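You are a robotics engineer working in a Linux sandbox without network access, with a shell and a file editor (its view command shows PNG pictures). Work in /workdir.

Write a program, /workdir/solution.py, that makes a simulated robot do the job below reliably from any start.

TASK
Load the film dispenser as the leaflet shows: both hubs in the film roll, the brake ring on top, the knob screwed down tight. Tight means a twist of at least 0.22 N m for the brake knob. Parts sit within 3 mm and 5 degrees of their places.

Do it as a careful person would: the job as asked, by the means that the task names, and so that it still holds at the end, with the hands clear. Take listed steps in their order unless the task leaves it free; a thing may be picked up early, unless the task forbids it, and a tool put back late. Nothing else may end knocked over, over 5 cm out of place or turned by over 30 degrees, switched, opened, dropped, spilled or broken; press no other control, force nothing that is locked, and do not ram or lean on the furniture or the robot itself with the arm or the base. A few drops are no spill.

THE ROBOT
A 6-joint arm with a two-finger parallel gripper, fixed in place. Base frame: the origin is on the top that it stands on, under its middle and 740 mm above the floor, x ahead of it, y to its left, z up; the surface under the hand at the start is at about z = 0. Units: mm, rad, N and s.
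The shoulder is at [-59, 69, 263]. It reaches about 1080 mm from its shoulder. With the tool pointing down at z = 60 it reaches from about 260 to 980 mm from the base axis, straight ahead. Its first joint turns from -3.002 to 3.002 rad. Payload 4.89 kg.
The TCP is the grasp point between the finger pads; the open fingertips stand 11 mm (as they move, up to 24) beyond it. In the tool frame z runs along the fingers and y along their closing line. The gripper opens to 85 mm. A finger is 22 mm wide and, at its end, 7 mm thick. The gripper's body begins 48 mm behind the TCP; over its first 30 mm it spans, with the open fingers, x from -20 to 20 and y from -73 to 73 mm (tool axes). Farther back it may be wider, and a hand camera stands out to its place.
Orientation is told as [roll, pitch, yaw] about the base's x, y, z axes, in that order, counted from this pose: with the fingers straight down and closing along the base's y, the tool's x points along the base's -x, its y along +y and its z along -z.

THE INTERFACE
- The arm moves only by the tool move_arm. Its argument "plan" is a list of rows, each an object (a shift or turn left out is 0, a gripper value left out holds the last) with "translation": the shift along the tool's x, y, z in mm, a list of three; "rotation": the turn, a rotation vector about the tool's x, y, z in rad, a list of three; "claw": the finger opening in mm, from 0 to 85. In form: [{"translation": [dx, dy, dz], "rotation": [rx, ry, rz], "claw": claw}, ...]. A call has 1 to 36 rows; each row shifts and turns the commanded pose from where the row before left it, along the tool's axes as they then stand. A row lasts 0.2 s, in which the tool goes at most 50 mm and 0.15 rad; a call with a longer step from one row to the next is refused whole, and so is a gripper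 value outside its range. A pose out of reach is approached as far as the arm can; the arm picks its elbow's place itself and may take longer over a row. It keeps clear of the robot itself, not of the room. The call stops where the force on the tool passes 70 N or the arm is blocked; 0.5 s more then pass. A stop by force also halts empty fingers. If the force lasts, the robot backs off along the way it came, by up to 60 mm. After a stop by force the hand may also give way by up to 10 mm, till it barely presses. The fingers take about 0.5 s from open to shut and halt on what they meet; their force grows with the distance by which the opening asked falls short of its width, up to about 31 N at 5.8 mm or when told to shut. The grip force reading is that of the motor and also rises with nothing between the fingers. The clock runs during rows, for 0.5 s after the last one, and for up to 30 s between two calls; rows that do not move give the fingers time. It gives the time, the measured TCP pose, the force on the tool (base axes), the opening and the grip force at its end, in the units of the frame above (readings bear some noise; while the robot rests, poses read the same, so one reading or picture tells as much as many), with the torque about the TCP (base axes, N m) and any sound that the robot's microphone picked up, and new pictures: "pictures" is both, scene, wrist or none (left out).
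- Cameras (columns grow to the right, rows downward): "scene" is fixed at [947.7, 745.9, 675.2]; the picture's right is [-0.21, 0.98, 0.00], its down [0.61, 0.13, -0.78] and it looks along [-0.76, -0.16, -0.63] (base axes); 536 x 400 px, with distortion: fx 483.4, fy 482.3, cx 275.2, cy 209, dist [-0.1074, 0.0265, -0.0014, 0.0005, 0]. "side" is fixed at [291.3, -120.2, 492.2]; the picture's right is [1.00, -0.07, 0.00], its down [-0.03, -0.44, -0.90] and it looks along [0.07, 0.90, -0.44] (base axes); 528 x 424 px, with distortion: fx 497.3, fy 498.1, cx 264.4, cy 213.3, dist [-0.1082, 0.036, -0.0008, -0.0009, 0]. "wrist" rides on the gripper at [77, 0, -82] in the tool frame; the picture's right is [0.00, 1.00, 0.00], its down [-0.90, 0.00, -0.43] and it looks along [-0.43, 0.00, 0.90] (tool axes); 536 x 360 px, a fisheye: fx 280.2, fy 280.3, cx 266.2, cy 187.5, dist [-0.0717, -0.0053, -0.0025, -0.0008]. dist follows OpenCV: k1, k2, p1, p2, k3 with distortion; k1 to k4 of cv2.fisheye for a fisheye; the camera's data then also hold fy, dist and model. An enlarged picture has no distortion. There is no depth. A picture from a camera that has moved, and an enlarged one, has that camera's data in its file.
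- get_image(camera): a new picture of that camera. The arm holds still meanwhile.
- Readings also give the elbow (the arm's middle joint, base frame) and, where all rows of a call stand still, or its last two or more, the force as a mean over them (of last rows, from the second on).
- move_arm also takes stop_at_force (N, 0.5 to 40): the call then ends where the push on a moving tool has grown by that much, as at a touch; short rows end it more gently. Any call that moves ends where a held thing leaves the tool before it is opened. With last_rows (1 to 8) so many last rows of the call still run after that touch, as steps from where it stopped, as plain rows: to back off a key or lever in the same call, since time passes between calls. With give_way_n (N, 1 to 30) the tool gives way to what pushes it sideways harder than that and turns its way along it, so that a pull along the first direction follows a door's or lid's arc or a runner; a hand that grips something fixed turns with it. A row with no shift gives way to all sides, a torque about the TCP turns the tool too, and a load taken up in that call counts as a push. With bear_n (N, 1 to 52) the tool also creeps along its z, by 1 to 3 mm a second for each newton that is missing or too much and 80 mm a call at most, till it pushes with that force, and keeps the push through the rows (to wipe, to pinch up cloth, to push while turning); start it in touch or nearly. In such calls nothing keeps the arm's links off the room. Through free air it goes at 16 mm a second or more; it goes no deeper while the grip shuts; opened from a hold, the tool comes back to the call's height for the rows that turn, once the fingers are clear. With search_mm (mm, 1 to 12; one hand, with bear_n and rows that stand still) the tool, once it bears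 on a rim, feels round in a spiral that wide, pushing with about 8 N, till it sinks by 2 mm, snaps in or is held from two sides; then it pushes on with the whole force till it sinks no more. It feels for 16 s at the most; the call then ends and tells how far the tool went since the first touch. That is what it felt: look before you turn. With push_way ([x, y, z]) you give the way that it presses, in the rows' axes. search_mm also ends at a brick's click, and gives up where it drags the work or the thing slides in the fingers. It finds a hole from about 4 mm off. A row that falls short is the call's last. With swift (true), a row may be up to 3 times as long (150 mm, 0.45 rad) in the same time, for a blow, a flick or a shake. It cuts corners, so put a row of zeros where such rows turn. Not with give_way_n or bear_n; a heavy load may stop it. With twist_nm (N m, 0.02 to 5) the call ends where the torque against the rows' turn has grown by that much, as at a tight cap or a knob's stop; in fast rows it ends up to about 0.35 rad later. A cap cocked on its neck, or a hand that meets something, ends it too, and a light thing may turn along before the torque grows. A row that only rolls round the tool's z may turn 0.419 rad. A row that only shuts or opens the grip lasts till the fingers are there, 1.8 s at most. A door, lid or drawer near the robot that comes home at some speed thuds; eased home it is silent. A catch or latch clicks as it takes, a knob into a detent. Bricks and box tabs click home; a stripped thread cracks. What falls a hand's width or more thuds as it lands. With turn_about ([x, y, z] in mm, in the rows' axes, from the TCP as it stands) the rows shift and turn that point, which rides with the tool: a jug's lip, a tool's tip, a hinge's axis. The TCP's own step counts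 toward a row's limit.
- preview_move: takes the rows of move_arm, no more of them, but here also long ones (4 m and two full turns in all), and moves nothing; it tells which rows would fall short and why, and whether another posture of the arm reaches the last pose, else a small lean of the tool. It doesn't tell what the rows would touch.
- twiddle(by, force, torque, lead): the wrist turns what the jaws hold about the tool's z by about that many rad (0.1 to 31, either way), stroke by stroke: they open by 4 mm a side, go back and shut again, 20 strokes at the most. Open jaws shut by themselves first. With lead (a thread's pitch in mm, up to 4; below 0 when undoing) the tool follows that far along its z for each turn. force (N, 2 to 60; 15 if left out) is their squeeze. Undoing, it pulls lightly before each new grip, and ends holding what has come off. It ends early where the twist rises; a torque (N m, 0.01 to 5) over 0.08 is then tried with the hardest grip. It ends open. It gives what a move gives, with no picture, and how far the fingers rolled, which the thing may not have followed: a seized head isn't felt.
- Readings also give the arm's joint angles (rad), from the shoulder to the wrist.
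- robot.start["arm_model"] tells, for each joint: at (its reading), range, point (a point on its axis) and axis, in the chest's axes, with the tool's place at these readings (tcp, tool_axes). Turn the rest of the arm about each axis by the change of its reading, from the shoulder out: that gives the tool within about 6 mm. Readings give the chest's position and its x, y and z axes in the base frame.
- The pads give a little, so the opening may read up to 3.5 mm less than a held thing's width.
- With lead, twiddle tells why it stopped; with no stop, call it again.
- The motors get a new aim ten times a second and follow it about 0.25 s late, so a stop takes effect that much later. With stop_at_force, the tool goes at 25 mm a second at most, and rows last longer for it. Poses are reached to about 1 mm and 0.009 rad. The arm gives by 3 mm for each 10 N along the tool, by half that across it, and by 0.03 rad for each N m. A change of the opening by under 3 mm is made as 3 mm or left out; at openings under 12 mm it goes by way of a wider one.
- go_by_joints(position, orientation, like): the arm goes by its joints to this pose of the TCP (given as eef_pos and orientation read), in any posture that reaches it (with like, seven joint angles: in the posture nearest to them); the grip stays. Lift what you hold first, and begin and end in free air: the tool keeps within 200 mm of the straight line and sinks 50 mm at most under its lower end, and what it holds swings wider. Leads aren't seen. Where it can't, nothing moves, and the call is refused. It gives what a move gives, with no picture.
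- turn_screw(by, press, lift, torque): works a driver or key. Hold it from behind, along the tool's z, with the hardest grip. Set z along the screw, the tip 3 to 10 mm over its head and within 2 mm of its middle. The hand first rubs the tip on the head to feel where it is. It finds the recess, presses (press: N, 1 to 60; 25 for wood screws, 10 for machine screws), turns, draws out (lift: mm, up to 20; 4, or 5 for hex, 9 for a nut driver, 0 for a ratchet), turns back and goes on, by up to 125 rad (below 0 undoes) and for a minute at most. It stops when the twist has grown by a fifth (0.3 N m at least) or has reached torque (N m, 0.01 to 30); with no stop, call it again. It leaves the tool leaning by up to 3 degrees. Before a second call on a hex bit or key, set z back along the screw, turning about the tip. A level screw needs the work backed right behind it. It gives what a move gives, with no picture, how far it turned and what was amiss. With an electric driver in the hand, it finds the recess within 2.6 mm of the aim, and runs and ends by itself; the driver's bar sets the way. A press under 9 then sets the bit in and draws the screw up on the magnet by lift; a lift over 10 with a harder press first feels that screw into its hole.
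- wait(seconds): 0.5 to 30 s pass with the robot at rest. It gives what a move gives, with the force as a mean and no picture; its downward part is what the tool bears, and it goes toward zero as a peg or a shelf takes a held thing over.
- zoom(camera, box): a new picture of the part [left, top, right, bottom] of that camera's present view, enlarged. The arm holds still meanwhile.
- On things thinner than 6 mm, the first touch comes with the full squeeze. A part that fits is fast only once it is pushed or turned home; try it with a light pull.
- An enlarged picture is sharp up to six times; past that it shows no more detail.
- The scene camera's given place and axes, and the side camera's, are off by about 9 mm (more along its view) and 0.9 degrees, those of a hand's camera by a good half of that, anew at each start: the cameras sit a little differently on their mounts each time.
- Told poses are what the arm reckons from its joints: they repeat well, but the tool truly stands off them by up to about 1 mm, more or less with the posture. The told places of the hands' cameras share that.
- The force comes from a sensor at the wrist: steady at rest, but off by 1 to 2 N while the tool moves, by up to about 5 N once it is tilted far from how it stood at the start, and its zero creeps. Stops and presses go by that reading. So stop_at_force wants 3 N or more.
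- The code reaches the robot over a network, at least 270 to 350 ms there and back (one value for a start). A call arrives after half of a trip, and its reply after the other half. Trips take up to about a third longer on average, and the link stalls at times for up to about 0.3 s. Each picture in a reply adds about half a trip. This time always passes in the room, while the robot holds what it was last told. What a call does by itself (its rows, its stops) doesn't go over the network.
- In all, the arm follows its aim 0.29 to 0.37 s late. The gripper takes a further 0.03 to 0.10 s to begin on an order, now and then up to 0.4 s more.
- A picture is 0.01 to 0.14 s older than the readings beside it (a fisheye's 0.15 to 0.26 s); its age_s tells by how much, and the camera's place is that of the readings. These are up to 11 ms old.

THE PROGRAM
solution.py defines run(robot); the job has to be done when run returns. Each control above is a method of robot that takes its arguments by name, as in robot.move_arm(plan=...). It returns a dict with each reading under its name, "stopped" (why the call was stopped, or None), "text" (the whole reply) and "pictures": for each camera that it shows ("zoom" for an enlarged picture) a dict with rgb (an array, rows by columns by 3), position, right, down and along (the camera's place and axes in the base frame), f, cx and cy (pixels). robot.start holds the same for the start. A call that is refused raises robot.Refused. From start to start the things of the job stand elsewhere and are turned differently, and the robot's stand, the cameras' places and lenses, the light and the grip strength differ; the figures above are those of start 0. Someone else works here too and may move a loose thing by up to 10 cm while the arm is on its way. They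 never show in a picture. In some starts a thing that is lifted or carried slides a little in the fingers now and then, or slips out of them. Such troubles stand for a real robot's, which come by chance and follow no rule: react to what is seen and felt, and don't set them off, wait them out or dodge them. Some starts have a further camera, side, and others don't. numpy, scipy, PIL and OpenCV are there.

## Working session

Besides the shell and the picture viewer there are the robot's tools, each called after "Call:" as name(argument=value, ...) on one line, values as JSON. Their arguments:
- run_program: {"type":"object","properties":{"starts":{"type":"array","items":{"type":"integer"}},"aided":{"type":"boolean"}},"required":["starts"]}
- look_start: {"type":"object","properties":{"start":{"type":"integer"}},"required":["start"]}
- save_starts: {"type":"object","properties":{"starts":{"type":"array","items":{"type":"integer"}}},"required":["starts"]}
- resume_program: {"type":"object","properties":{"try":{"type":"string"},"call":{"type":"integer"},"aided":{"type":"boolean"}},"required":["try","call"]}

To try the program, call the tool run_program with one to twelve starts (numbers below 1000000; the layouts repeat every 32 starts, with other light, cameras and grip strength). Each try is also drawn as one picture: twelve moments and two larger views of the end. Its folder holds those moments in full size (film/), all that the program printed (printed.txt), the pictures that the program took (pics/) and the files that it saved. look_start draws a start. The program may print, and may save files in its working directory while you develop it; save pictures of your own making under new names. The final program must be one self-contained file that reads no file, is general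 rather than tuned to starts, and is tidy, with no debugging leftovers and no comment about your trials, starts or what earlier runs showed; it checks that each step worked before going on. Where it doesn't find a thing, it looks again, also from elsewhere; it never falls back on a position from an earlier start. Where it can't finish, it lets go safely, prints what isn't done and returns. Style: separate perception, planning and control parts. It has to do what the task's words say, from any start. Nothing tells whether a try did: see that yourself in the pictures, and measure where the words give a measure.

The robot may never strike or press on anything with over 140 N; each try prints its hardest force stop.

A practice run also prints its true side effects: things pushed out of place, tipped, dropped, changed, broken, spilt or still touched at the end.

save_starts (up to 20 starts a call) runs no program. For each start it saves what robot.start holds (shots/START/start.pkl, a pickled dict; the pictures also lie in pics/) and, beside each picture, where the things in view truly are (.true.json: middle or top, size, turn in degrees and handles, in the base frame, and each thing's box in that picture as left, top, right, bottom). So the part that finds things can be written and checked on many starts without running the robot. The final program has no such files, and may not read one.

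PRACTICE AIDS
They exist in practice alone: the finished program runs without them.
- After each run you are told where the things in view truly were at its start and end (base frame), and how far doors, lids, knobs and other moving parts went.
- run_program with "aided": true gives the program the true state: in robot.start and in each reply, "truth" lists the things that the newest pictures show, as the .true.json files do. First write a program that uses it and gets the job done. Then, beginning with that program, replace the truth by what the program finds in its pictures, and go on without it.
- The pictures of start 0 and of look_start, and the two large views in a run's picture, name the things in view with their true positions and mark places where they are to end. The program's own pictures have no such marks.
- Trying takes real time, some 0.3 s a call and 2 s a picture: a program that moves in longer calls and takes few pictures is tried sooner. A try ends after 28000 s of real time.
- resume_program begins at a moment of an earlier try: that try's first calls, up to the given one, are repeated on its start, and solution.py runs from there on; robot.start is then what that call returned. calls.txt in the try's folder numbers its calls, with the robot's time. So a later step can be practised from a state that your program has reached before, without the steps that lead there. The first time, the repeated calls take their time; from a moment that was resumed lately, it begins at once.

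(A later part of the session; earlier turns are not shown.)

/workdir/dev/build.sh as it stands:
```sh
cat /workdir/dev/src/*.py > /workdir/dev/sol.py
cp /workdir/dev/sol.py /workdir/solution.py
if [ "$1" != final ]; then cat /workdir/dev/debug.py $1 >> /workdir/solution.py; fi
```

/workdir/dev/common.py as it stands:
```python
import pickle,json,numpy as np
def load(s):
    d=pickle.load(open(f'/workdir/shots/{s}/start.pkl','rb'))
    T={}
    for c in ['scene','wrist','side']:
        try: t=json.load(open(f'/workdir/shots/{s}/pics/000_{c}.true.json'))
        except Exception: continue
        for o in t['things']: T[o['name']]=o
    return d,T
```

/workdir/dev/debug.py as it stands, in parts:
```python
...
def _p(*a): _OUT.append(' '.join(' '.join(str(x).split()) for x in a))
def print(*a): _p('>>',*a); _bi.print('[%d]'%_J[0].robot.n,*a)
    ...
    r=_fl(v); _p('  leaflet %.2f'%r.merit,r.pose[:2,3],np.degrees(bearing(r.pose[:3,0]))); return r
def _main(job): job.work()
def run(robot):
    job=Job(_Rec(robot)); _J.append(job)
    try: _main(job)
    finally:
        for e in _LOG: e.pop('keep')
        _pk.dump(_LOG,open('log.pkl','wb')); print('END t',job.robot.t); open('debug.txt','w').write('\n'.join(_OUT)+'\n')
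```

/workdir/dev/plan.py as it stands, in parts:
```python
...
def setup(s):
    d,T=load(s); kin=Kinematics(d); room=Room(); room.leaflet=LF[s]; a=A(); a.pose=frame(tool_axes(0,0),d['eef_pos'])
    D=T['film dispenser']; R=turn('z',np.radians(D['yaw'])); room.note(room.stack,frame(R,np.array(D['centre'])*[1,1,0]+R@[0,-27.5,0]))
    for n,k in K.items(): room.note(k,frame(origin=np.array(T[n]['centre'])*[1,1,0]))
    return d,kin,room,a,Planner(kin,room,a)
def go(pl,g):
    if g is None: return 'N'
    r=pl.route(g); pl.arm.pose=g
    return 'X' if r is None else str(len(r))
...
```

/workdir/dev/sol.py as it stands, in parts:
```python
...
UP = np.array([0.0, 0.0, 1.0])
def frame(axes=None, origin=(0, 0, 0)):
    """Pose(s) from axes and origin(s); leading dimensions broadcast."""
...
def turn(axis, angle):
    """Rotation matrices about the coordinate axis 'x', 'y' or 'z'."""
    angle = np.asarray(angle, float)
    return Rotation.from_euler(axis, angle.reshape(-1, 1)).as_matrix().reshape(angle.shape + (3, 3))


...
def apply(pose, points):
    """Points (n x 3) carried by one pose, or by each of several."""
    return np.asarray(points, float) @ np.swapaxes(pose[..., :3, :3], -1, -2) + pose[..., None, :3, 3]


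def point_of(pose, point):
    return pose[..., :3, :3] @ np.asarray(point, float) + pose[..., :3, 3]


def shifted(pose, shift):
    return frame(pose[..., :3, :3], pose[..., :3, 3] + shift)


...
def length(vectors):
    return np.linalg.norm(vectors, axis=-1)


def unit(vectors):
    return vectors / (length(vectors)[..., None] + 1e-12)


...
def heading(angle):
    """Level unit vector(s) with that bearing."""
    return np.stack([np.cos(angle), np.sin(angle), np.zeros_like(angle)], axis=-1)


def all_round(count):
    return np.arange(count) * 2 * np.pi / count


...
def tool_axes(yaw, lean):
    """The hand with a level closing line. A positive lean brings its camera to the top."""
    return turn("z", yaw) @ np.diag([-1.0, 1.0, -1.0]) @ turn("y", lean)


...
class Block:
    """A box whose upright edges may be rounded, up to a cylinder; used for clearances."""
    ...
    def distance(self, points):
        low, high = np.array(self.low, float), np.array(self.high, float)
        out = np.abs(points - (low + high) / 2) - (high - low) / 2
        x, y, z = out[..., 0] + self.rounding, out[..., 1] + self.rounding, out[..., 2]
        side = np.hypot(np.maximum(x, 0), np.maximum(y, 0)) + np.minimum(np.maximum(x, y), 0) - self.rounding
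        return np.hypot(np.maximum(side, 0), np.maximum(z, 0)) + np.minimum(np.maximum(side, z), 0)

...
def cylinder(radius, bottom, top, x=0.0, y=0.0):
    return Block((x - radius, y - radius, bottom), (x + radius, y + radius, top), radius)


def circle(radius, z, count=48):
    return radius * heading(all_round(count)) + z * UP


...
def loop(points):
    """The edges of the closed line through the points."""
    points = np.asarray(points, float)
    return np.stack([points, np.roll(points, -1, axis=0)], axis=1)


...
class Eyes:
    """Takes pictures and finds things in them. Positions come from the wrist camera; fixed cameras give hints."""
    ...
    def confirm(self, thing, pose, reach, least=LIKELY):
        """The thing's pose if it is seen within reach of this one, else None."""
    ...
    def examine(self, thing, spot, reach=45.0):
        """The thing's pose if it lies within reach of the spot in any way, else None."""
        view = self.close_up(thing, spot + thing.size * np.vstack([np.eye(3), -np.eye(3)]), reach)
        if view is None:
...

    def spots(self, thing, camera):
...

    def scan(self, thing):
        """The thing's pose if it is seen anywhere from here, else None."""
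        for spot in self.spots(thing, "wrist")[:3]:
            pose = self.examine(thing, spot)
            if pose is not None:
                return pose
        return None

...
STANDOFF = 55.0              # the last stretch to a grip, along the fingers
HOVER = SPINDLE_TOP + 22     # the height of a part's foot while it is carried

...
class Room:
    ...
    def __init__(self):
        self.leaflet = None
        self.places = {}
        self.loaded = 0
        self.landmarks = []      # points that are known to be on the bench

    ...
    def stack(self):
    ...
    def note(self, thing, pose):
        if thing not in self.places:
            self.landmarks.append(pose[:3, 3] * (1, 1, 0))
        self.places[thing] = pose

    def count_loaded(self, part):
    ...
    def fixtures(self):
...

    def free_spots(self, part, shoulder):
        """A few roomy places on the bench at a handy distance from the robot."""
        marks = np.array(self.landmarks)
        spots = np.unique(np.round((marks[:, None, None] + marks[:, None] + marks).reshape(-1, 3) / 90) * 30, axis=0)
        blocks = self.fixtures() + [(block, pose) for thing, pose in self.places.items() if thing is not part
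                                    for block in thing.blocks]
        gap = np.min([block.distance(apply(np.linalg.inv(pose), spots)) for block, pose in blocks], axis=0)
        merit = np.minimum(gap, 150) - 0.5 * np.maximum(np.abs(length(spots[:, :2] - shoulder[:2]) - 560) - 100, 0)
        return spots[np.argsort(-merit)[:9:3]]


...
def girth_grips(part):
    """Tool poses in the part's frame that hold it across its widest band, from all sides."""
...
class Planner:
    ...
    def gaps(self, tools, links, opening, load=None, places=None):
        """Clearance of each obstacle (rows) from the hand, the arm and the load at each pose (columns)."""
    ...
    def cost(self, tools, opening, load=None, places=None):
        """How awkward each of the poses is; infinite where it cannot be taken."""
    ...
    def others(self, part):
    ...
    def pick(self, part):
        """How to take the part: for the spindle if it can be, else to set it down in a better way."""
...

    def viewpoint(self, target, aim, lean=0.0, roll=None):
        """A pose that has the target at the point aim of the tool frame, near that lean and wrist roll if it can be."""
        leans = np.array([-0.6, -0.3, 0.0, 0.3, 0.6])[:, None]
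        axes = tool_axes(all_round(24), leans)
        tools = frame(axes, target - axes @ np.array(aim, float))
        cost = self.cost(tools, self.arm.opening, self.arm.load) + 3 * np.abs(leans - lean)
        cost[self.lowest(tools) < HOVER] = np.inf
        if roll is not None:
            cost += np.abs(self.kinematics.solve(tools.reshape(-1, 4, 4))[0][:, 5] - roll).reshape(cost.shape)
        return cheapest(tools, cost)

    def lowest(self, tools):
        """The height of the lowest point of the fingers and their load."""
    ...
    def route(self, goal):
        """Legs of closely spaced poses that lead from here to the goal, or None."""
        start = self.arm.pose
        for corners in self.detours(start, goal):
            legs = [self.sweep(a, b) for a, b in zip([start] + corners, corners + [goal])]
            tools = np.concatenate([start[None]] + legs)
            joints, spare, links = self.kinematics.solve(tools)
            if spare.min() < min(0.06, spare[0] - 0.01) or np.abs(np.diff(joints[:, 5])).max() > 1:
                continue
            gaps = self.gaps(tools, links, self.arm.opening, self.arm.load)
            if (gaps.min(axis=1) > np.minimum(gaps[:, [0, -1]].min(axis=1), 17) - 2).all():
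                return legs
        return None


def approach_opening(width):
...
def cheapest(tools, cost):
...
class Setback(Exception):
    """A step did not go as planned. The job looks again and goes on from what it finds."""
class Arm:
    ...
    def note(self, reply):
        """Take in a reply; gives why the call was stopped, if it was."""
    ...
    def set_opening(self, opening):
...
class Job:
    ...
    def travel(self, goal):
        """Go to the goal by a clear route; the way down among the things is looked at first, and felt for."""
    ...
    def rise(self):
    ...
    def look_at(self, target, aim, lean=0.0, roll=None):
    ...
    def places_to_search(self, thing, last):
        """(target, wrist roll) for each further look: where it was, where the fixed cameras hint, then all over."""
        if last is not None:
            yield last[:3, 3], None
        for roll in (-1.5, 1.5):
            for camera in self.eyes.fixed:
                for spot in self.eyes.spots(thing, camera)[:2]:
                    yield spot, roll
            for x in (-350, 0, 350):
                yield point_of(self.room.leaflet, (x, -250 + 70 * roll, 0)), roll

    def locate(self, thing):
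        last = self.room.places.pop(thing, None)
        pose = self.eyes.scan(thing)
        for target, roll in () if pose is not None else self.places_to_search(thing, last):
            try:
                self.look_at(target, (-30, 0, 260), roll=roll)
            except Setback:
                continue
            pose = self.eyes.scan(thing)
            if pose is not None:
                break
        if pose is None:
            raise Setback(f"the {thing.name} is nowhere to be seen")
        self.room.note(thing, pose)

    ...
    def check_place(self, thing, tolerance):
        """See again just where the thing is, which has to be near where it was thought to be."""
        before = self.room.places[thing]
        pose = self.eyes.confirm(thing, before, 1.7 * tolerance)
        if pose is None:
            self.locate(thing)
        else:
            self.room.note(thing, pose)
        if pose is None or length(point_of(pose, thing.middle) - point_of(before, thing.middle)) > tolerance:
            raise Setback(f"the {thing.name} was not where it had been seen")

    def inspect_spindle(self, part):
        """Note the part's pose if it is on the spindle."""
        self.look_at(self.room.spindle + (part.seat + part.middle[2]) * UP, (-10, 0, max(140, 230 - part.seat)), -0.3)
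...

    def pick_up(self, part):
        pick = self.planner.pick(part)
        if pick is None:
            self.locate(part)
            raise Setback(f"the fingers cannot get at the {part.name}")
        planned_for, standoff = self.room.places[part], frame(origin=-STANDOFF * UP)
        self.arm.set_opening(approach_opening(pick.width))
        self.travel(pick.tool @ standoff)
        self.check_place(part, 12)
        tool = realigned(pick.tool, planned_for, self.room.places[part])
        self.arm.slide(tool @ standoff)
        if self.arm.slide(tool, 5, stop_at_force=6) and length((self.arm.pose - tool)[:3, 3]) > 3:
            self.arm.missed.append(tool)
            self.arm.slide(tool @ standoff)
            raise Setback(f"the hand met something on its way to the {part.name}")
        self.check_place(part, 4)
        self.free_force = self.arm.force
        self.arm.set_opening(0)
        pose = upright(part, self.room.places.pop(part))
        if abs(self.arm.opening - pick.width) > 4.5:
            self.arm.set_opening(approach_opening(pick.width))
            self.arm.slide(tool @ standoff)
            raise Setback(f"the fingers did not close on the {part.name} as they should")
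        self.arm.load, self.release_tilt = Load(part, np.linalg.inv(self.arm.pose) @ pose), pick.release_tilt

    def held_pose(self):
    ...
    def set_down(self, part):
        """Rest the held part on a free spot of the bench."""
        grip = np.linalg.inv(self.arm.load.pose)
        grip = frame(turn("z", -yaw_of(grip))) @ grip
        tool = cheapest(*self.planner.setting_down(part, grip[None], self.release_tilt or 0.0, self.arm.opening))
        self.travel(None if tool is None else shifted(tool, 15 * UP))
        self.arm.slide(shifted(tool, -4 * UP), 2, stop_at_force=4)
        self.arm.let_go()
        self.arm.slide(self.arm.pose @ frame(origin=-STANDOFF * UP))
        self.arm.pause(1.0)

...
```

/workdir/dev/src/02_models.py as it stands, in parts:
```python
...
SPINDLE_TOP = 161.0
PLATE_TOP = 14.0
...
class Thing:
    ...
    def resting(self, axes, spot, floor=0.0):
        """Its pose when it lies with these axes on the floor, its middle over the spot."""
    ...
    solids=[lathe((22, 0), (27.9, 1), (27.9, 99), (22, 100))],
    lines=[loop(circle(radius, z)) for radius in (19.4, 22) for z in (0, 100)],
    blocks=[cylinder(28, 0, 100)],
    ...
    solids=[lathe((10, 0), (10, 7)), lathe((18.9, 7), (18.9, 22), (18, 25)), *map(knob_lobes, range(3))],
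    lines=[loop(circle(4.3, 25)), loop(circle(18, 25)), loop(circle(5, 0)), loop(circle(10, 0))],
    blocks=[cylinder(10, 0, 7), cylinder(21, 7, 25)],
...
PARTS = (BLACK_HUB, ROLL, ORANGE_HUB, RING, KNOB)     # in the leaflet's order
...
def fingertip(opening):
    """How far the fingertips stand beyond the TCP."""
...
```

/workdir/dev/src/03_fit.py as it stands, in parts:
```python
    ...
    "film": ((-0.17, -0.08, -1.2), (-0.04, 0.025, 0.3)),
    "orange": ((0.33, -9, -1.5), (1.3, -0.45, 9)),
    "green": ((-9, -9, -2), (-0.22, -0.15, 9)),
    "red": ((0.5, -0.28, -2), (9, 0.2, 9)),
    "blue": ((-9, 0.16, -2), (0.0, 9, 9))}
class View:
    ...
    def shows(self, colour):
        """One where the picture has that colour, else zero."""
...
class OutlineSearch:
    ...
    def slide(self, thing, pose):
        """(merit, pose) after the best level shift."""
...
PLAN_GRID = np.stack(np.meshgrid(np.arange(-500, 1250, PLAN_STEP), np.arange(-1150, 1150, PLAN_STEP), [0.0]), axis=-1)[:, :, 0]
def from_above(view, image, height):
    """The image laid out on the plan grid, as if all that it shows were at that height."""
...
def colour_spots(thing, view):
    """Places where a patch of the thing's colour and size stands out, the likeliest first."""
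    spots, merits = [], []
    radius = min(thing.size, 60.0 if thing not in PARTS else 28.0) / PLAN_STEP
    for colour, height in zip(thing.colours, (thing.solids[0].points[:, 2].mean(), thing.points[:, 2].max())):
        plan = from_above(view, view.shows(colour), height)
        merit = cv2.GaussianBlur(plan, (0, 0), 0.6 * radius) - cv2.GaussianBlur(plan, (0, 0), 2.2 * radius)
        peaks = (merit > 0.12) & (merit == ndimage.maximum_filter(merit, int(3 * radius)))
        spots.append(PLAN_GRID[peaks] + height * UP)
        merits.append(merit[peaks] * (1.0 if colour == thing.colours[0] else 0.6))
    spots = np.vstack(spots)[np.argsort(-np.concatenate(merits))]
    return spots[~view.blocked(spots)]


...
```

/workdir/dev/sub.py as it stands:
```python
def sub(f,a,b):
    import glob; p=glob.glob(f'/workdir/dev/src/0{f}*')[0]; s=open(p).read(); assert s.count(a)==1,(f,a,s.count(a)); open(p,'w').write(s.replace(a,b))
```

```bash
cd /workdir; PYTHONPATH=dev python - <<'E'
from sub import sub
sub(2,"for radius in (19.4, 22)","for radius in (20.2, 22)")
sub(2,"loop(circle(5, 0))","loop(circle(5.4, 0))")
sub(3,'(1.3, -0.45, 9)','(1.3, -0.27, 9)')
sub(3,'((0.5, -0.28, -2)','((0.33, -0.22, -2.5)')
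sub(3,'''        peaks = (merit > 0.12) & (merit == ndimage.maximum_filter(merit, int(3 * radius)))
        spots.append(PLAN_GRID[peaks] + height * UP)
        merits.append(merit[peaks] * (1.0 if colour == thing.colours[0] else 0.6))
''','''        peaks = (merit > 0.1) & (merit == ndimage.maximum_filter(merit, int(3 * radius)))
        bench_around = cv2.GaussianBlur(from_above(view, view.shows("white"), height), (0, 0), 2.2 * radius)
        spots.append(PLAN_GRID[peaks] + height * UP)
        merits.append(merit[peaks] * (0.1 + bench_around[peaks] ** 2))
''')
E
bash dev/build.sh; python dev/spots.py " " 8 10 11; python dev/det.py | cut -c1-130 | awk '{o=$1; for(i=1;i<=NF;i++) if($i~/^\|/) o=o" "$i" "$(i+1); printf "%s;  ", o}'
```

```text
black hub [(0, 32)]
orange hub [(0, 29)]
brake ring [(0, 36)]
brake knob [(0, 35), (9, 1)]
film roll [(0, 20), (1, 3)]
0 |sc 000000 |wr 000000 |si 000000;  1 |sc x00000 |wr x00000 |si 00xx00;  2 |sc 001000 |wr 001000 |si 002x0x;  3 |sc 000000 |wr x0x000 |si 005000;  4 |sc 000000 |wr 000000 |si 009x00;  5 |sc 000000 |wr 000000 |si 004000;  6 |sc 00000x |wr 000000 |si 00x000;  7 |sc 000000 |wr 000x00 |si 000000;  8 |sc 001000 |wr 001000 |si 0x9x01;  9 |sc 000000 |wr 000000 |si 00xx0x;  10 |sc 000000 |wr 001000 |si 000x0x;  11 |sc 000000 |wr 000x00 |si 000000;  12 |sc 000000 |wr x000xx |si 001000;  13 |sc 000000 |wr 002000 |si 000000;  14 |sc 000000 |wr 00x000 |si 001000;  15 |sc 020000 |wr 00000x |si 028000;  16 |sc 000000 |wr 00x000 |si 009000;  17 |sc 000000 |wr 000000 |si x0x000;  18 |sc 000000 |wr 0000x0 |si 000000;  19 |sc 001000 |wr 000x00 |si 00x000;  20 |sc 000000 |wr 000000 |si 005000;  21 |sc 000000 |wr 0x0xx0 |si 00x000;  22 |sc 000000 |wr 000x00 |si 000000;  23 |sc 000000 |wr 000000 |si 007x00;  24 |sc 001000 |wr 00x0x0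 |si 01xx0x;  25 |sc 000000 |wr 00000x |si 00x000;  26 |sc 000000 |wr 0000x0 |si 001000;  27 |sc 000000 |wr 0xx0xx |si 000000;  28 |sc 000000 |wr 000000 |si 002000;  29 |sc 000000 |wr 00x000 |si 009x00;  30 |sc 001000 |wr 0000x0 |si 050200;  31 |sc 000000 |wr 010000 |si 00x000;  32 |sc 000000 |wr 0xx00x |si 003000;  33 |sc 000000 |wr x00000 |si 001000;  34 |sc 000000 |wr 000000 |si 003x00;  35 |sc 000000 |wr x04000 |si 009000;  36 |sc 000000 |wr x00000 |si 001000;  37 |sc 000000 |wr 00xx00 |si 000000;  38 |sc 010000 |wr 000000 |si x9xxxx;  39 |sc x0x000 |wr 000000 |si 001000;  1.7936291694641113;  
```

View /workdir/runs/011_start5/pics/109_wrist.png

```text
The path /workdir/runs/011_start5/pics/109_wrist.png does not exist. Please provide a valid path.
```

```bash
cd /workdir; PYTHONPATH=dev python - <<'E'
from sub import sub
sub(4,'''    def scan(self, thing):
        """The thing's pose if it is seen anywhere from here, else None."""
        for spot in self.spots(thing, "wrist")[:3]:
''','''    def scan(self, thing, *hints):
        """The thing's pose if it is seen from here, at a patch of its colour or at a hinted spot, else None."""
        spots = self.spots(thing, "wrist")
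        for spot in (*spots[:1], *hints, *spots[1:3]):
''')
sub(6,'''            yield last[:3, 3], None
''','''            yield point_of(last, thing.middle), None
''')
sub(6,'''                self.look_at(target, (-30, 0, 260), roll=roll)
            except Setback:
                continue
            pose = self.eyes.scan(thing)
''','''                self.look_at(target, (-70, 0, 250), roll=roll)
            except Setback:
                continue
            pose = self.eyes.scan(thing, target)
''')
sub(6,'''        self.arm.slide(shifted(tool, -4 * UP), 2, stop_at_force=4)
''','''        self.arm.slide(shifted(tool, -4 * UP), 2, stop_at_force=4)
        self.room.note(part, self.held_pose())
''')
sub(6,'''        pose = self.eyes.confirm(thing, before, 1.7 * tolerance)
        if pose is None:
            self.locate(thing)
        else:
            self.room.note(thing, pose)
        if pose is None or length(point_of(pose, thing.middle) - point_of(before, thing.middle)) > tolerance:
''','''        pose = self.eyes.confirm(thing, before, 1.7 * tolerance)
        if pose is None:
            pose = self.eyes.examine(thing, point_of(before, thing.middle), 20)
        if pose is None:
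            self.locate(thing)
        else:
            self.room.note(thing, pose)
        axis = np.outer((0, thing.points[:, 2].max()), UP)
        if pose is None or length(apply(pose, axis) - apply(before, axis)).max() > tolerance:
''')
sub(5,'''            gaps = self.gaps(tools, links, self.arm.opening, self.arm.load)
''','''            gaps = np.vstack([self.gaps(tools, links, self.arm.opening, self.arm.load), self.lowest(tools)])
''')
sub(5,'''        if thing not in self.places:
            self.landmarks.append(pose[:3, 3] * (1, 1, 0))
''','''        self.landmarks.setdefault(thing.name, pose[:3, 3] * (1, 1, 0))
''')
sub(5,"self.landmarks = []      # points that are known to be on the bench","self.landmarks = {}      # where each thing was first seen: there the bench is sure to be")
sub(5,"marks = np.array(self.landmarks)","marks = np.array(list(self.landmarks.values()))")
s=open('dev/debug.py').read()
s=s.replace("def _main(job)","""_WIDE=[]
_sp=Eyes.spots; _cs=colour_spots
def colour_spots(th,v):
    _WIDE.append(dict(name=th.name,pic=v.pic,call=_J[0].robot.n,truth=dict(_TR))); return _cs(th,v)
def _spots(s,th,cam):
    r=_sp(s,th,cam); _p('  spots',cam,len(_WIDE)-1,r[:3].round(0).tolist()); return r
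Eyes.spots=_spots
def _main(job)""").replace("_pk.dump(_LOG,","_pk.dump(_WIDE,open('wide.pkl','wb')); _pk.dump(_LOG,")
open('dev/debug.py','w').write(s)
E
bash dev/build.sh
cat > dev/plan2.py <<'E'
import sys; sys.path.insert(0,'dev')
from plan import *
import collections
from multiprocessing import Pool
def one(a):
    s,k,tilt,where=a; part=PARTS[k]; rng=np.random.default_rng(s*100+k)
    d,kin,room,arm,pl=setup(s); home=room.places[part][:3,3]
    for p in PARTS[:k]: room.count_loaded(p)
    for _ in range(400):
        ax=turn('z',rng.uniform(0,7))@turn('y',tilt)
        spot=home+(room.spindle-home)*rng.uniform(0,1)+rng.normal(0,45,3) if where=='bench' else point_of(room.places[room.stack],(rng.uniform(-45,45),rng.uniform(-40,95),0))
        P=part.resting(ax,spot,0 if where=='bench' else 14.01); pts=apply(P,np.vstack(part.skins))
        if min(b.distance(apply(np.linalg.inv(q),pts)).min() for b,q in room.fixtures()+[(b,q) for t,q in pl.others(part).items() for b in t.blocks])>-1: break
    else: return part.name,tilt,where,'-'
    room.places[part]=P; p=pl.pick(part)
    if p is None: return part.name,tilt,where,'NONE'
    arm.opening=approach_opening(p.width); r=go(pl,p.tool@frame(origin=-STANDOFF*UP))
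    return part.name,tilt,where,(str(p.release_tilt)[:4]+('X' if r=='X' else ''))
if __name__=='__main__':
    J=[(s,k,t,w) for k,p in enumerate(PARTS) for t in p.rests for w in('bench','plate') for s in range(0,32,2)]
    R=collections.defaultdict(collections.Counter)
    for n,t,w,r in Pool(2).imap(one,J): R[n,round(t,2),w][r]+=1
    for k,v in R.items(): print(*k,dict(v))
E
time OMP_NUM_THREADS=1 OPENBLAS_NUM_THREADS=1 python dev/plan2.py
```

```text
black hub 0.0 bench {'None': 16}
black hub 0.0 plate {'None': 14, '0.0': 1, 'NoneX': 1}
black hub 2.07 bench {'0.6': 4, '0.3': 10, 'NONE': 2}
black hub 2.07 plate {'-': 15, '0.3': 1}
black hub 3.14 bench {'1.8': 16}
black hub 3.14 plate {'1.8': 16}
film roll 0.0 bench {'None': 16}
film roll 0.0 plate {'None': 16}
film roll 1.57 bench {'0.0': 13, 'NONE': 3}
film roll 1.57 plate {'NONE': 15, '0.0': 1}
orange hub 0.0 bench {'None': 16}
orange hub 0.0 plate {'None': 11, 'NONE': 5}
orange hub 1.22 bench {'0.0': 15, 'NONE': 1}
orange hub 1.22 plate {'NONE': 16}
orange hub 3.14 bench {'1.57': 16}
orange hub 3.14 plate {'1.22': 7, 'NONE': 4, '1.57': 3, '1.85': 2}
brake ring 0.0 bench {'None': 16}
brake ring 0.0 plate {'None': 8, 'NONE': 8}
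brake ring 1.57 bench {'0.3': 12, 'NONE': 2, '0.6': 2}
brake ring 1.57 plate {'NONE': 15, '0.3': 1}
brake knob 0.0 bench {'None': 15, '0.0': 1}
brake knob 0.0 plate {'None': 3, 'NONE': 7, '0.0': 6}
brake knob 0.7 bench {'None': 9, '0.0': 7}
brake knob 0.7 plate {'None': 7, '-': 2, '0.0': 7}
brake knob 1.57 bench {'0.0': 11, 'NONE': 4, '0.0X': 1}
brake knob 1.57 plate {'NONE': 13, '0.0': 2, '0.0X': 1}
brake knob 2.9 bench {'1.57': 15, '1.57X': 1}
brake knob 2.9 plate {'1.57': 12, 'NONE': 4}
brake knob 3.14 bench {'1.57': 16}
brake knob 3.14 plate {'1.57': 10, 'NONE': 6}
real	4m8.953s
user	8m4.212s
sys	0m7.533s
```

```bash
cd /workdir; PYTHONPATH=dev python - <<'E'
from sub import sub
sub(2,'''    blocks=[Block((-55, -50, 0), (55, 105, PLATE_TOP), 20), cylinder(4, 0, SPINDLE_TOP), cylinder(15, 0, 130, y=84)],
''','''    blocks=[Block((-55, -50, 0), (55, 105, PLATE_TOP - 3), 20),      # the fingertips may come right down to the plate
            cylinder(4, 0, SPINDLE_TOP), cylinder(15, 0, 130, y=84)],
''')
sub(5,'''        if tilt < 1.0:
''','''        ways.append((girth_grips(part), part.girth, tilt))
        if tilt < 1.0:
''')
E
sed -i "s/for s in range(0,32,2)\]/for s in range(0,32,3) if t or w=='plate']/" dev/plan2.py
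time OMP_NUM_THREADS=1 OPENBLAS_NUM_THREADS=1 python dev/plan2.py
```

```text
black hub 0.0 plate {'None': 9, '0.0': 1, 'NoneX': 1}
black hub 2.07 bench {'0.6': 5, '0.3': 6}
black hub 2.07 plate {'0.3': 2, 'NONE': 5, '2.07': 3, '0.6': 1}
black hub 3.14 bench {'1.8': 11}
black hub 3.14 plate {'1.8': 11}
film roll 0.0 plate {'None': 11}
film roll 1.57 bench {'0.0': 9, '1.57': 1, 'NONE': 1}
film roll 1.57 plate {'NONE': 10, '1.57': 1}
orange hub 0.0 plate {'None': 6, 'NONE': 2, '0.0': 3}
orange hub 1.22 bench {'0.0': 10, '1.22': 1}
orange hub 1.22 plate {'0.0': 3, 'NONE': 7, '1.22': 1}
orange hub 3.14 bench {'1.57': 10, 'NONE': 1}
orange hub 3.14 plate {'1.22': 6, 'NONE': 2, '1.57': 3}
brake ring 0.0 plate {'None': 6, 'NONE': 5}
brake ring 1.57 bench {'0.3': 8, '0.6': 3}
brake ring 1.57 plate {'1.57': 4, '0.3': 2, 'NONE': 5}
brake knob 0.0 plate {'None': 2, 'NONE': 2, '0.0': 6, '1.49': 1}
brake knob 0.7 bench {'None': 6, '0.0': 5}
brake knob 0.7 plate {'0.0': 7, 'NONE': 2, '0.70': 1, 'None': 1}
brake knob 1.57 bench {'0.0': 8, '0.0X': 1, '1.57': 2}
brake knob 1.57 plate {'NONE': 4, '0.0': 4, '1.57': 2, '0.0X': 1}
brake knob 2.9 bench {'1.57': 10, '1.57X': 1}
brake knob 2.9 plate {'1.57': 10, 'NONE': 1}
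brake knob 3.14 bench {'1.57': 11}
brake knob 3.14 plate {'1.57': 9, 'NONE': 2}
real	3m0.907s
user	5m51.907s
sys	0m4.163s
```

```bash
cd /workdir; PYTHONPATH=dev python - <<'E'
from sub import sub
sub(5,'''    def free_spots(self, part, shoulder):
''','''    def clearance(self, points, part):
        """How far the points are from everything but that part."""
        blocks = self.fixtures() + [(block, pose) for thing, pose in self.places.items() if thing is not part
                                    for block in thing.blocks]
        return np.min([block.distance(apply(np.linalg.inv(pose), points)) for block, pose in blocks], axis=0)

    def free_spots(self, part, shoulder):
''')
sub(5,'''        blocks = self.fixtures() + [(block, pose) for thing, pose in self.places.items() if thing is not part
                                    for block in thing.blocks]
        gap = np.min([block.distance(apply(np.linalg.inv(pose), spots)) for block, pose in blocks], axis=0)
        merit = np.minimum(gap, 150) - 0.5 * np.maximum(np.abs(length(spots[:, :2] - shoulder[:2]) - 560) - 100, 0)
''','''        unhandy = np.maximum(np.abs(length(spots[:, :2] - shoulder[:2]) - 560) - 100, 0)
        merit = np.minimum(self.clearance(spots, part), 150) - 0.5 * unhandy
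''')
sub(5,'''    def viewpoint(self''','''    def shove(self, part):
        """Tool poses (from, to) for pushing the part into the open with shut fingers; None if there is no way."""
        pose = self.room.places[part]
        middle, skin = point_of(pose, part.middle), apply(pose, np.vstack(part.skins))
        tip = middle - 0.5 * (middle[2] - skin[:, 2].min()) * UP
        axes = (tool_axes(all_round(8)[:, None], np.array([0.0, 0.5, 1.0]))[:, :, None] @ turn("z", all_round(4))).reshape(-1, 3, 3)
        strokes, costs = [], []
        for way in heading(all_round(16)):
            gaps = [self.room.clearance(skin + along * way, part).min() for along in np.linspace(0, STROKE, 5)]
            behind = ((skin - middle) @ way).min() - 16
            tools = frame(axes, tip + np.linspace(behind, behind + STROKE, 3)[:, None, None] * way - fingertip(0) * axes[..., 2])
            outward = way @ unit(middle - np.mean(list(self.room.landmarks.values()), axis=0))
            if min(gaps) > min(gaps[0], 0) - 4:
                strokes.append(np.stack([tools[0], tools[-1]], axis=1))
                costs.append(self.cost(tools, 0, places=self.others(part)).mean(axis=0) + 2 * outward - 0.1 * gaps[-1])
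        return cheapest(np.array(strokes), np.array(costs))

    def viewpoint(self''')
sub(5,'''HOVER = SPINDLE_TOP''','''STROKE = 50.0                # how far a part is pushed at a time
HOVER = SPINDLE_TOP''')
sub(6,'''        if pick is None:
            self.locate(part)
            raise Setback(f"the fingers cannot get at the {part.name}")
''','''        if pick is None:
            self.push_clear(part)
            self.locate(part)
            raise Setback(f"the fingers could not get round the {part.name}")
''')
sub(6,'''    def pick_up(self, part):
''','''    def push_clear(self, part):
        """Push a hemmed-in part some way into the open, if that can be done."""
        stroke = self.planner.shove(part)
        if stroke is not None:
            self.rise()
            self.arm.set_opening(0)
            self.travel(stroke[0])
            if self.arm.slide(stroke[1], 4, stop_at_force=4):
                self.arm.missed.append(stroke[0])
            self.arm.slide(stroke[0], 10)

    def pick_up(self, part):
''')
s=open('dev/plan2.py').read()
s=s.replace("    if p is None: return part.name,tilt,where,'NONE'","""    if p is None:
        q=pl.shove(part); arm.opening=0
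        return part.name,tilt,where,'NONE' if q is None else 'shove'+('X' if go(pl,q[0])=='X' else '')""")
open('dev/plan2.py','w').write(s)
E
time OMP_NUM_THREADS=1 OPENBLAS_NUM_THREADS=1 python dev/plan2.py
```

```text
black hub 0.0 plate {'None': 9, '0.0': 1, 'NoneX': 1}
black hub 2.07 bench {'0.6': 5, '0.3': 6}
black hub 2.07 plate {'0.3': 2, 'shove': 3, '2.07': 3, 'shoveX': 1, '0.6': 1, 'NONE': 1}
black hub 3.14 bench {'1.8': 11}
black hub 3.14 plate {'1.8': 11}
film roll 0.0 plate {'None': 11}
film roll 1.57 bench {'0.0': 9, '1.57': 1, 'shove': 1}
film roll 1.57 plate {'NONE': 3, 'shove': 6, '1.57': 1, 'shoveX': 1}
orange hub 0.0 plate {'None': 6, 'NONE': 2, '0.0': 3}
orange hub 1.22 bench {'0.0': 10, '1.22': 1}
orange hub 1.22 plate {'0.0': 3, 'NONE': 6, 'shoveX': 1, '1.22': 1}
orange hub 3.14 bench {'1.57': 10, 'NONE': 1}
orange hub 3.14 plate {'1.22': 6, 'NONE': 2, '1.57': 3}
brake ring 0.0 plate {'None': 6, 'NONE': 5}
brake ring 1.57 bench {'0.3': 8, '0.6': 3}
brake ring 1.57 plate {'1.57': 4, '0.3': 2, 'shove': 3, 'NONE': 2}
brake knob 0.0 plate {'None': 2, 'NONE': 2, '0.0': 6, '1.49': 1}
brake knob 0.7 bench {'None': 6, '0.0': 5}
brake knob 0.7 plate {'0.0': 7, 'NONE': 1, 'shove': 1, '0.70': 1, 'None': 1}
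brake knob 1.57 bench {'0.0': 8, '0.0X': 1, '1.57': 2}
brake knob 1.57 plate {'shove': 4, '0.0': 4, '1.57': 2, '0.0X': 1}
brake knob 2.9 bench {'1.57': 10, '1.57X': 1}
brake knob 2.9 plate {'1.57': 10, 'NONE': 1}
brake knob 3.14 bench {'1.57': 11}
brake knob 3.14 plate {'1.57': 9, 'NONE': 2}
real	3m27.588s
user	6m45.624s
sys	0m4.259s
```

```bash
cd /workdir && ls dev dev/src && wc -l dev/src/* && cat dev/build.sh && cat dev/src/01_head.py dev/src/02_models.py
```

```text
dev:
a.png
b.png
bench.py
build.sh
bundle.py
col.py
common.py
debug.py
det.py
e1.py
e2.py
e3.py
leaf.pkl
lib0.py
m4.pkl
m4b.pkl
m_scene.png
m_side.png
m_wrist.png
measure.py
mont.py
plan.py
plan2.py
pole.py
seg.sh
shape.py
sol.py
spots.py
src
stat.py
sub.py
t.py
v1.py
v2.py
v3.py
vl.py
x_t2.py
x_tight.py
x_tip.py

dev/src:
01_head.py
02_models.py
03_fit.py
04_eyes.py
05_plan.py
06_control.py
  173 dev/src/01_head.py
  173 dev/src/02_models.py
  321 dev/src/03_fit.py
  132 dev/src/04_eyes.py
  374 dev/src/05_plan.py
  411 dev/src/06_control.py
 1584 total
cat /workdir/dev/src/*.py > /workdir/dev/sol.py
cp /workdir/dev/sol.py /workdir/solution.py
if [ "$1" != final ]; then cat /workdir/dev/debug.py $1 >> /workdir/solution.py; fi
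"""Load the film dispenser: black hub, film roll, orange hub, brake ring, brake knob.

Sections: geometry, models of the things and the hand, perception, planning, control, the job.
Units are mm, rad, N and N m. A pose is a 4 x 4 matrix in the robot's base frame.
"""
from dataclasses import dataclass, field
from functools import cached_property, lru_cache
from itertools import product

import cv2
import numpy as np
from scipy import ndimage
from scipy.optimize import least_squares
from scipy.spatial import ConvexHull
from scipy.spatial.transform import Rotation

# ======================================================================================
# Geometry
# ======================================================================================

UP = np.array([0.0, 0.0, 1.0])


def frame(axes=None, origin=(0, 0, 0)):
    """Pose(s) from axes and origin(s); leading dimensions broadcast."""
    axes = np.eye(3) if axes is None else np.asarray(axes)
    origin = np.asarray(origin, float)
    pose = np.zeros(np.broadcast_shapes(axes.shape[:-2], origin.shape[:-1]) + (4, 4))
    pose[..., :3, :3], pose[..., :3, 3], pose[..., 3, 3] = axes, origin, 1.0
    return pose


def turn(axis, angle):
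    """Rotation matrices about the coordinate axis 'x', 'y' or 'z'."""
    angle = np.asarray(angle, float)
    return Rotation.from_euler(axis, angle.reshape(-1, 1)).as_matrix().reshape(angle.shape + (3, 3))


def rotation_vector(axes):
    return Rotation.from_matrix(axes).as_rotvec()


def apply(pose, points):
    """Points (n x 3) carried by one pose, or by each of several."""
    return np.asarray(points, float) @ np.swapaxes(pose[..., :3, :3], -1, -2) + pose[..., None, :3, 3]


def point_of(pose, point):
    return pose[..., :3, :3] @ np.asarray(point, float) + pose[..., :3, 3]


def shifted(pose, shift):
    return frame(pose[..., :3, :3], pose[..., :3, 3] + shift)


def nudged(pose, change):
    """The pose shifted by change[:3] and turned on the spot by change[3:], in base axes."""
    return frame(Rotation.from_rotvec(change[3:]).as_matrix() @ pose[:3, :3], pose[:3, 3] + change[:3])


def length(vectors):
    return np.linalg.norm(vectors, axis=-1)


def unit(vectors):
    return vectors / (length(vectors)[..., None] + 1e-12)


def wrapped(angle):
    return (angle + np.pi) % (2 * np.pi) - np.pi


def bearing(vector):
    return np.arctan2(vector[..., 1], vector[..., 0])


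def heading(angle):
    """Level unit vector(s) with that bearing."""
    return np.stack([np.cos(angle), np.sin(angle), np.zeros_like(angle)], axis=-1)


def all_round(count):
    return np.arange(count) * 2 * np.pi / count


def tilt_of(pose):
    return float(np.arccos(np.clip(pose[2, 2], -1, 1)))


def tool_axes(yaw, lean):
    """The hand with a level closing line. A positive lean brings its camera to the top."""
    return turn("z", yaw) @ np.diag([-1.0, 1.0, -1.0]) @ turn("y", lean)


def yaw_of(tool):
    return bearing(tool[..., :3, 1]) - np.pi / 2


class Convex:
    """A convex solid, as the cameras see it."""

    def __init__(self, points):
        hull = ConvexHull(points)
        self.points, self.volume = hull.points, hull.volume
        self.facets = hull.equations
        self.planes = np.unique(hull.equations.round(5), axis=0)
        facet, corner = np.nonzero(hull.neighbors > np.arange(len(hull.neighbors))[:, None])
        self.edge_facets = np.column_stack([facet, hull.neighbors[facet, corner]])
        self.edges = hull.points[hull.simplices[facet[:, None], (corner[:, None] + [1, 2]) % 3]]

    def rim(self, eye):
        """The edges that bound the solid as seen from the eye."""
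        facing = (self.facets[:, :3] @ eye + self.facets[:, 3] > 0)[self.edge_facets]
        return self.edges[facing[:, 0] != facing[:, 1]]

    def crosses(self, eye, points, beyond=0.0):
        """Whether the sight line to each point, and so far beyond it, passes through the solid."""
        slope = unit(points - eye) @ self.planes[:, :3].T + 1e-12
        meet = -(self.planes[:, :3] @ eye + self.planes[:, 3] + 0.05) / slope
        enter = np.where(slope < 0, meet, 0.0).max(axis=1)
        leave = np.where(slope > 0, meet, np.inf).min(axis=1)
        return np.minimum(leave, length(points - eye) + beyond) > enter


@dataclass(frozen=True)
class Block:
    """A box whose upright edges may be rounded, up to a cylinder; used for clearances."""
    low: tuple
    high: tuple
    rounding: float = 0.0

    def distance(self, points):
        low, high = np.array(self.low, float), np.array(self.high, float)
        out = np.abs(points - (low + high) / 2) - (high - low) / 2
        x, y, z = out[..., 0] + self.rounding, out[..., 1] + self.rounding, out[..., 2]
        side = np.hypot(np.maximum(x, 0), np.maximum(y, 0)) + np.minimum(np.maximum(x, y), 0) - self.rounding
        return np.hypot(np.maximum(side, 0), np.maximum(z, 0)) + np.minimum(np.maximum(side, z), 0)

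    def raised(self, height):
        return Block(self.low[:2] + (self.low[2] + height,), self.high[:2] + (self.high[2] + height,), self.rounding)

    def corners(self):
        return np.array(list(product(*zip(self.low, self.high))), float)

    def skin(self, spacing):
        """Points spread over the surface."""
        ticks = [np.linspace(a, b, int(np.ceil((b - a) / spacing)) + 1) for a, b in zip(self.low, self.high)]
        points = np.array(list(product(*ticks)))
        points = points[((points == self.low) | (points == self.high)).any(axis=1)]
        core = np.clip(points[:, :2], np.add(self.low[:2], self.rounding), np.subtract(self.high[:2], self.rounding))
        points[:, :2] = core + self.rounding * unit(points[:, :2] - core)
        return points


def cylinder(radius, bottom, top, x=0.0, y=0.0):
    return Block((x - radius, y - radius, bottom), (x + radius, y + radius, top), radius)


def circle(radius, z, count=48):
    return radius * heading(all_round(count)) + z * UP


def lathe(*profile, y=0.0):
    """A convex solid of revolution from (radius, height) pairs."""
    return Convex(np.vstack([circle(radius, z) for radius, z in profile]) + [0, y, 0])


def loop(points):
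    """The edges of the closed line through the points."""
    points = np.asarray(points, float)
    return np.stack([points, np.roll(points, -1, axis=0)], axis=1)


# ======================================================================================
# Models: each thing's frame has its origin under its axis, the right way up
# ======================================================================================

SPINDLE_TOP = 161.0
PLATE_TOP = 14.0
THREAD_PITCH = 1.25
TIGHT_TWIST = 0.22


@dataclass(eq=False)
class Thing:
    name: str
    colours: tuple
    solids: list                 # what bounds it in a picture
    lines: list                  # crisp edges on its faces
    blocks: list                 # what the hand keeps clear of
    rests: tuple = (0.0,)        # tilts at which it can lie
    period: float = 0.0          # the turn about its axis after which it looks the same; 0 if round
    seat: float = 0.0            # height of its foot in the loaded dispenser
    waist: tuple = ()            # (radius, bottom, top) of the band that it is held by for loading
    girth: tuple = ()            # the same for its widest band, used to turn it over
    releases: tuple = (0.0,)     # tilts at which it can be set down while it is turned upright, the best first
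    reversible: bool = False     # both ends are alike
    points: np.ndarray = field(init=False)
    middle: np.ndarray = field(init=False)
    size: float = field(init=False)
    skins: list = field(init=False)

    def __post_init__(self):
        self.points = np.vstack([solid.points for solid in self.solids])
        self.middle = np.average([solid.points.mean(axis=0) for solid in self.solids], axis=0,
                                 weights=[solid.volume for solid in self.solids])
        self.size = float(length(self.points - self.middle).max())
        self.skins = [block.skin(min(12, 1.5 * block.rounding)) for block in self.blocks]

    def resting(self, axes, spot, floor=0.0):
        """Its pose when it lies with these axes on the floor, its middle over the spot."""
        x, y = spot[:2] - (axes @ self.middle)[:2]
        return frame(axes, (x, y, floor - (self.points @ axes[2]).min()))


def plate_outline(z, inset=0.0):
    corners = [(35, 85, 20), (-35, 85, 20), (-25, -20, 30), (25, -20, 30)]
    return np.vstack([(radius - inset) * heading(np.pi / 2 * (i + np.linspace(0, 1, 6))) + (x, y, z)
                      for i, (x, y, radius) in enumerate(corners)])


def knob_lobes(pair):
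    """Two opposite lobes of the knob."""
    angles = pair * np.pi / 3 + np.add.outer([0, np.pi], [-0.41, -0.11, 0, 0.11, 0.41]).ravel()
    radii = np.tile([19.1, 20.75, 21, 20.75, 19.1], 2)[:, None]
    return Convex(np.vstack([heading(angles) * np.minimum(radii, most) + z * UP
                             for most, z in ((19, 7), (21, 9.8), (21, 22), (18, 25))]))


DISPENSER = Thing(
    "film dispenser", ("blue",),
    solids=[Convex(np.vstack([plate_outline(2), plate_outline(13), plate_outline(PLATE_TOP, 1)])),
            lathe((4, PLATE_TOP), (4, 158.5), (3, SPINDLE_TOP)),
            lathe((10.5, 28), (13.9, 33), (15, 81), (13.9, 125), (10.8, 130), y=84)],
    lines=[loop(circle(3, SPINDLE_TOP)), loop([(-35, 43, 14.2), (35, 43, 14.2), (35, 57, 14.2), (-35, 57, 14.2)])],
    blocks=[Block((-55, -50, 0), (55, 105, PLATE_TOP - 3), 20),      # the fingertips may come right down to the plate
            cylinder(4, 0, SPINDLE_TOP), cylinder(15, 0, 130, y=84)],
    period=2 * np.pi)
BLACK_HUB = Thing(
    "black hub", ("black",),
    solids=[lathe((28, 0), (28, 10)), lathe((18.7, 10), (18.7, 27), (16, 32))],
    lines=[loop(circle(4.5, 32)), loop(circle(6.5, 0))],
    blocks=[cylinder(28, 0, 10), cylinder(18.7, 10, 32)],
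    rests=(0.0, 2.07, np.pi), seat=14, waist=(18.7, 10, 27), girth=(28, 0, 10), releases=(0.3, 0.6, 1.8, 2.07))
ROLL = Thing(
    "film roll", ("film", "black"),
    solids=[lathe((22, 0), (27.9, 1), (27.9, 99), (22, 100))],
    lines=[loop(circle(radius, z)) for radius in (20.2, 22) for z in (0, 100)],
    blocks=[cylinder(28, 0, 100)],
    rests=(0.0, np.pi / 2), seat=24, waist=(28, 75, 100), girth=(28, 30, 70), reversible=True)
ORANGE_HUB = Thing(
    "orange hub", ("orange",),
    solids=[lathe((16, 0), (18.7, 5), (18.7, 22)), lathe((25, 22), (25, 33), (24, 34))],
    lines=[loop(circle(4.5, 34)), loop(circle(6.5, 0))],
    blocks=[cylinder(18.7, 0, 22), cylinder(25, 22, 34)],
    rests=(0.0, 1.22, np.pi), seat=102, waist=(25, 22, 33), girth=(25, 22, 33), releases=(0.0, 1.22, 1.57, 1.85))
RING = Thing(
    "brake ring", ("green",),
    solids=[lathe((18, 0), (18, 10))],
    lines=[loop(circle(5.5, 10)), loop(circle(5.5, 0))],
    blocks=[cylinder(18, 0, 10)],
    rests=(0.0, np.pi / 2), seat=136, waist=(18, 0, 10), girth=(18, 0, 10), releases=(0.0, 0.3, 0.6),
    reversible=True)
KNOB = Thing(
    "brake knob", ("red",),
    solids=[lathe((10, 0), (10, 7)), lathe((18.9, 7), (18.9, 22), (18, 25)), *map(knob_lobes, range(3))],
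    lines=[loop(circle(4.3, 25)), loop(circle(18, 25)), loop(circle(5.4, 0)), loop(circle(10, 0))],
    blocks=[cylinder(10, 0, 7), cylinder(21, 7, 25)],
    rests=(0.0, 0.7, np.pi / 2, 2.9, np.pi), period=np.pi / 3, seat=146, waist=(21, 3, 22), girth=(21, 10, 22),
    releases=(0.0, np.pi / 2, 1.75))

PARTS = (BLACK_HUB, ROLL, ORANGE_HUB, RING, KNOB)     # in the leaflet's order


@lru_cache(maxsize=None)
def dispenser_with(count):
    """The dispenser with its first few parts on their seats, as one thing."""
    parts = PARTS[:count]
    return Thing(
        DISPENSER.name, DISPENSER.colours,
        solids=DISPENSER.solids + [Convex(solid.points + part.seat * UP) for part in parts for solid in part.solids],
        lines=DISPENSER.lines + [line + part.seat * UP for part in parts for line in part.lines],
        blocks=DISPENSER.blocks + [block.raised(part.seat) for part in parts for block in part.blocks],
        period=DISPENSER.period)


# The leaflet's frame has its origin at the middle of its foot; it leans back towards +y and the wall.
LEAFLET_FACE = frame(turn("x", np.pi / 3))
LEAFLET_CARD = Block((-210, 0, -4), (210, 305, 0))
LEAFLET_PROP = Block((-210, 60, 0), (210, 195, 100))
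LEAFLET_PRINT = {
    "green": [(-151, 78), (-115, 129)],
    "red": [(-49, 76), (-14, 129), (42, 117), (155, 48)],
    "orange": [(186, 262), (143, 230)],
    "blue": [(-171, 162), (-125, 182), (-116, 256), (28, 30), (87, 57), (126, 100), (181, 100), (127, 27), (186, 27)],
    "black": [(-50, 202), (-15, 261), (-136, 217), (70, 100)],
    "white": [(72, 289), (145, 289), (-180, 99), (-78, 99), (-180, 217), (85, 19), (-118, 156), (18, 100), (16, 217)]}
WALL = Block((-2000, 195, 0), (2000, 2000, 2000))
BENCH = Block((-680, -620, -50), (680, 195, 200))     # where things are sought, in the leaflet's frame

STAND = (Block((-128, -213, 0), (150, 140, 100)), cylinder(75, 100, 345, x=60), cylinder(25, 100, 1200, x=-90, y=-172))

PAD_HALF_WIDTH = 11.0
PAD_LENGTH = 37.5
WIDEST_OPENING = 85.0
WRIST_CAMERA = (77, 0, -82)


def fingertip(opening):
    """How far the fingertips stand beyond the TCP."""
    return float(np.interp(opening, (0, 37, 50, 60, 85), (24, 23, 21.2, 19, 11)))


@dataclass
class Load:
    """A part in the fingers, with its pose in the tool frame."""
    part: Thing
    pose: np.ndarray


@dataclass
class Hand:
    """The hand in the tool frame, with its solids for hiding and its skin (less the fingers) for clearances."""
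    blocks: list
    solids: list
    skin: np.ndarray
    tips: np.ndarray


@lru_cache(maxsize=None)
def hand_model(opening):
    half, tip = opening / 2, fingertip(opening)

    def both_sides(reach, inner, outer, back, front):
        return [Block((-reach, inner, back), (reach, outer, front)), Block((-reach, -outer, back), (reach, -inner, front))]

    fingers = (both_sides(PAD_HALF_WIDTH, half, half + 7, tip - PAD_LENGTH, tip)
               + both_sides(PAD_HALF_WIDTH, half, half + 13, tip - PAD_LENGTH, tip - 7))
    body = (both_sides(15, half + 1, half + 31, tip - 58, tip - 37)
            + both_sides(19.5, max(half - 14, 8), max(half + 31, 62), -95, tip - 52)
            + [Block((-19.5, -38, -103), (19.5, 38, -48)), cylinder(37.5, -153, -103), cylinder(42, -242, -153),
               Block((-54, -20, -121), (-30, 20, -84)),
               Block((37, -6, -130), (66, 6, -111)), Block((65, -12, -116), (99, 12, -84))])
    return Hand(fingers + body, [Convex(block.corners()) for block in fingers + body[:5]],
                np.vstack([block.skin(25) for block in body]), np.vstack([block.corners() for block in fingers]))
```

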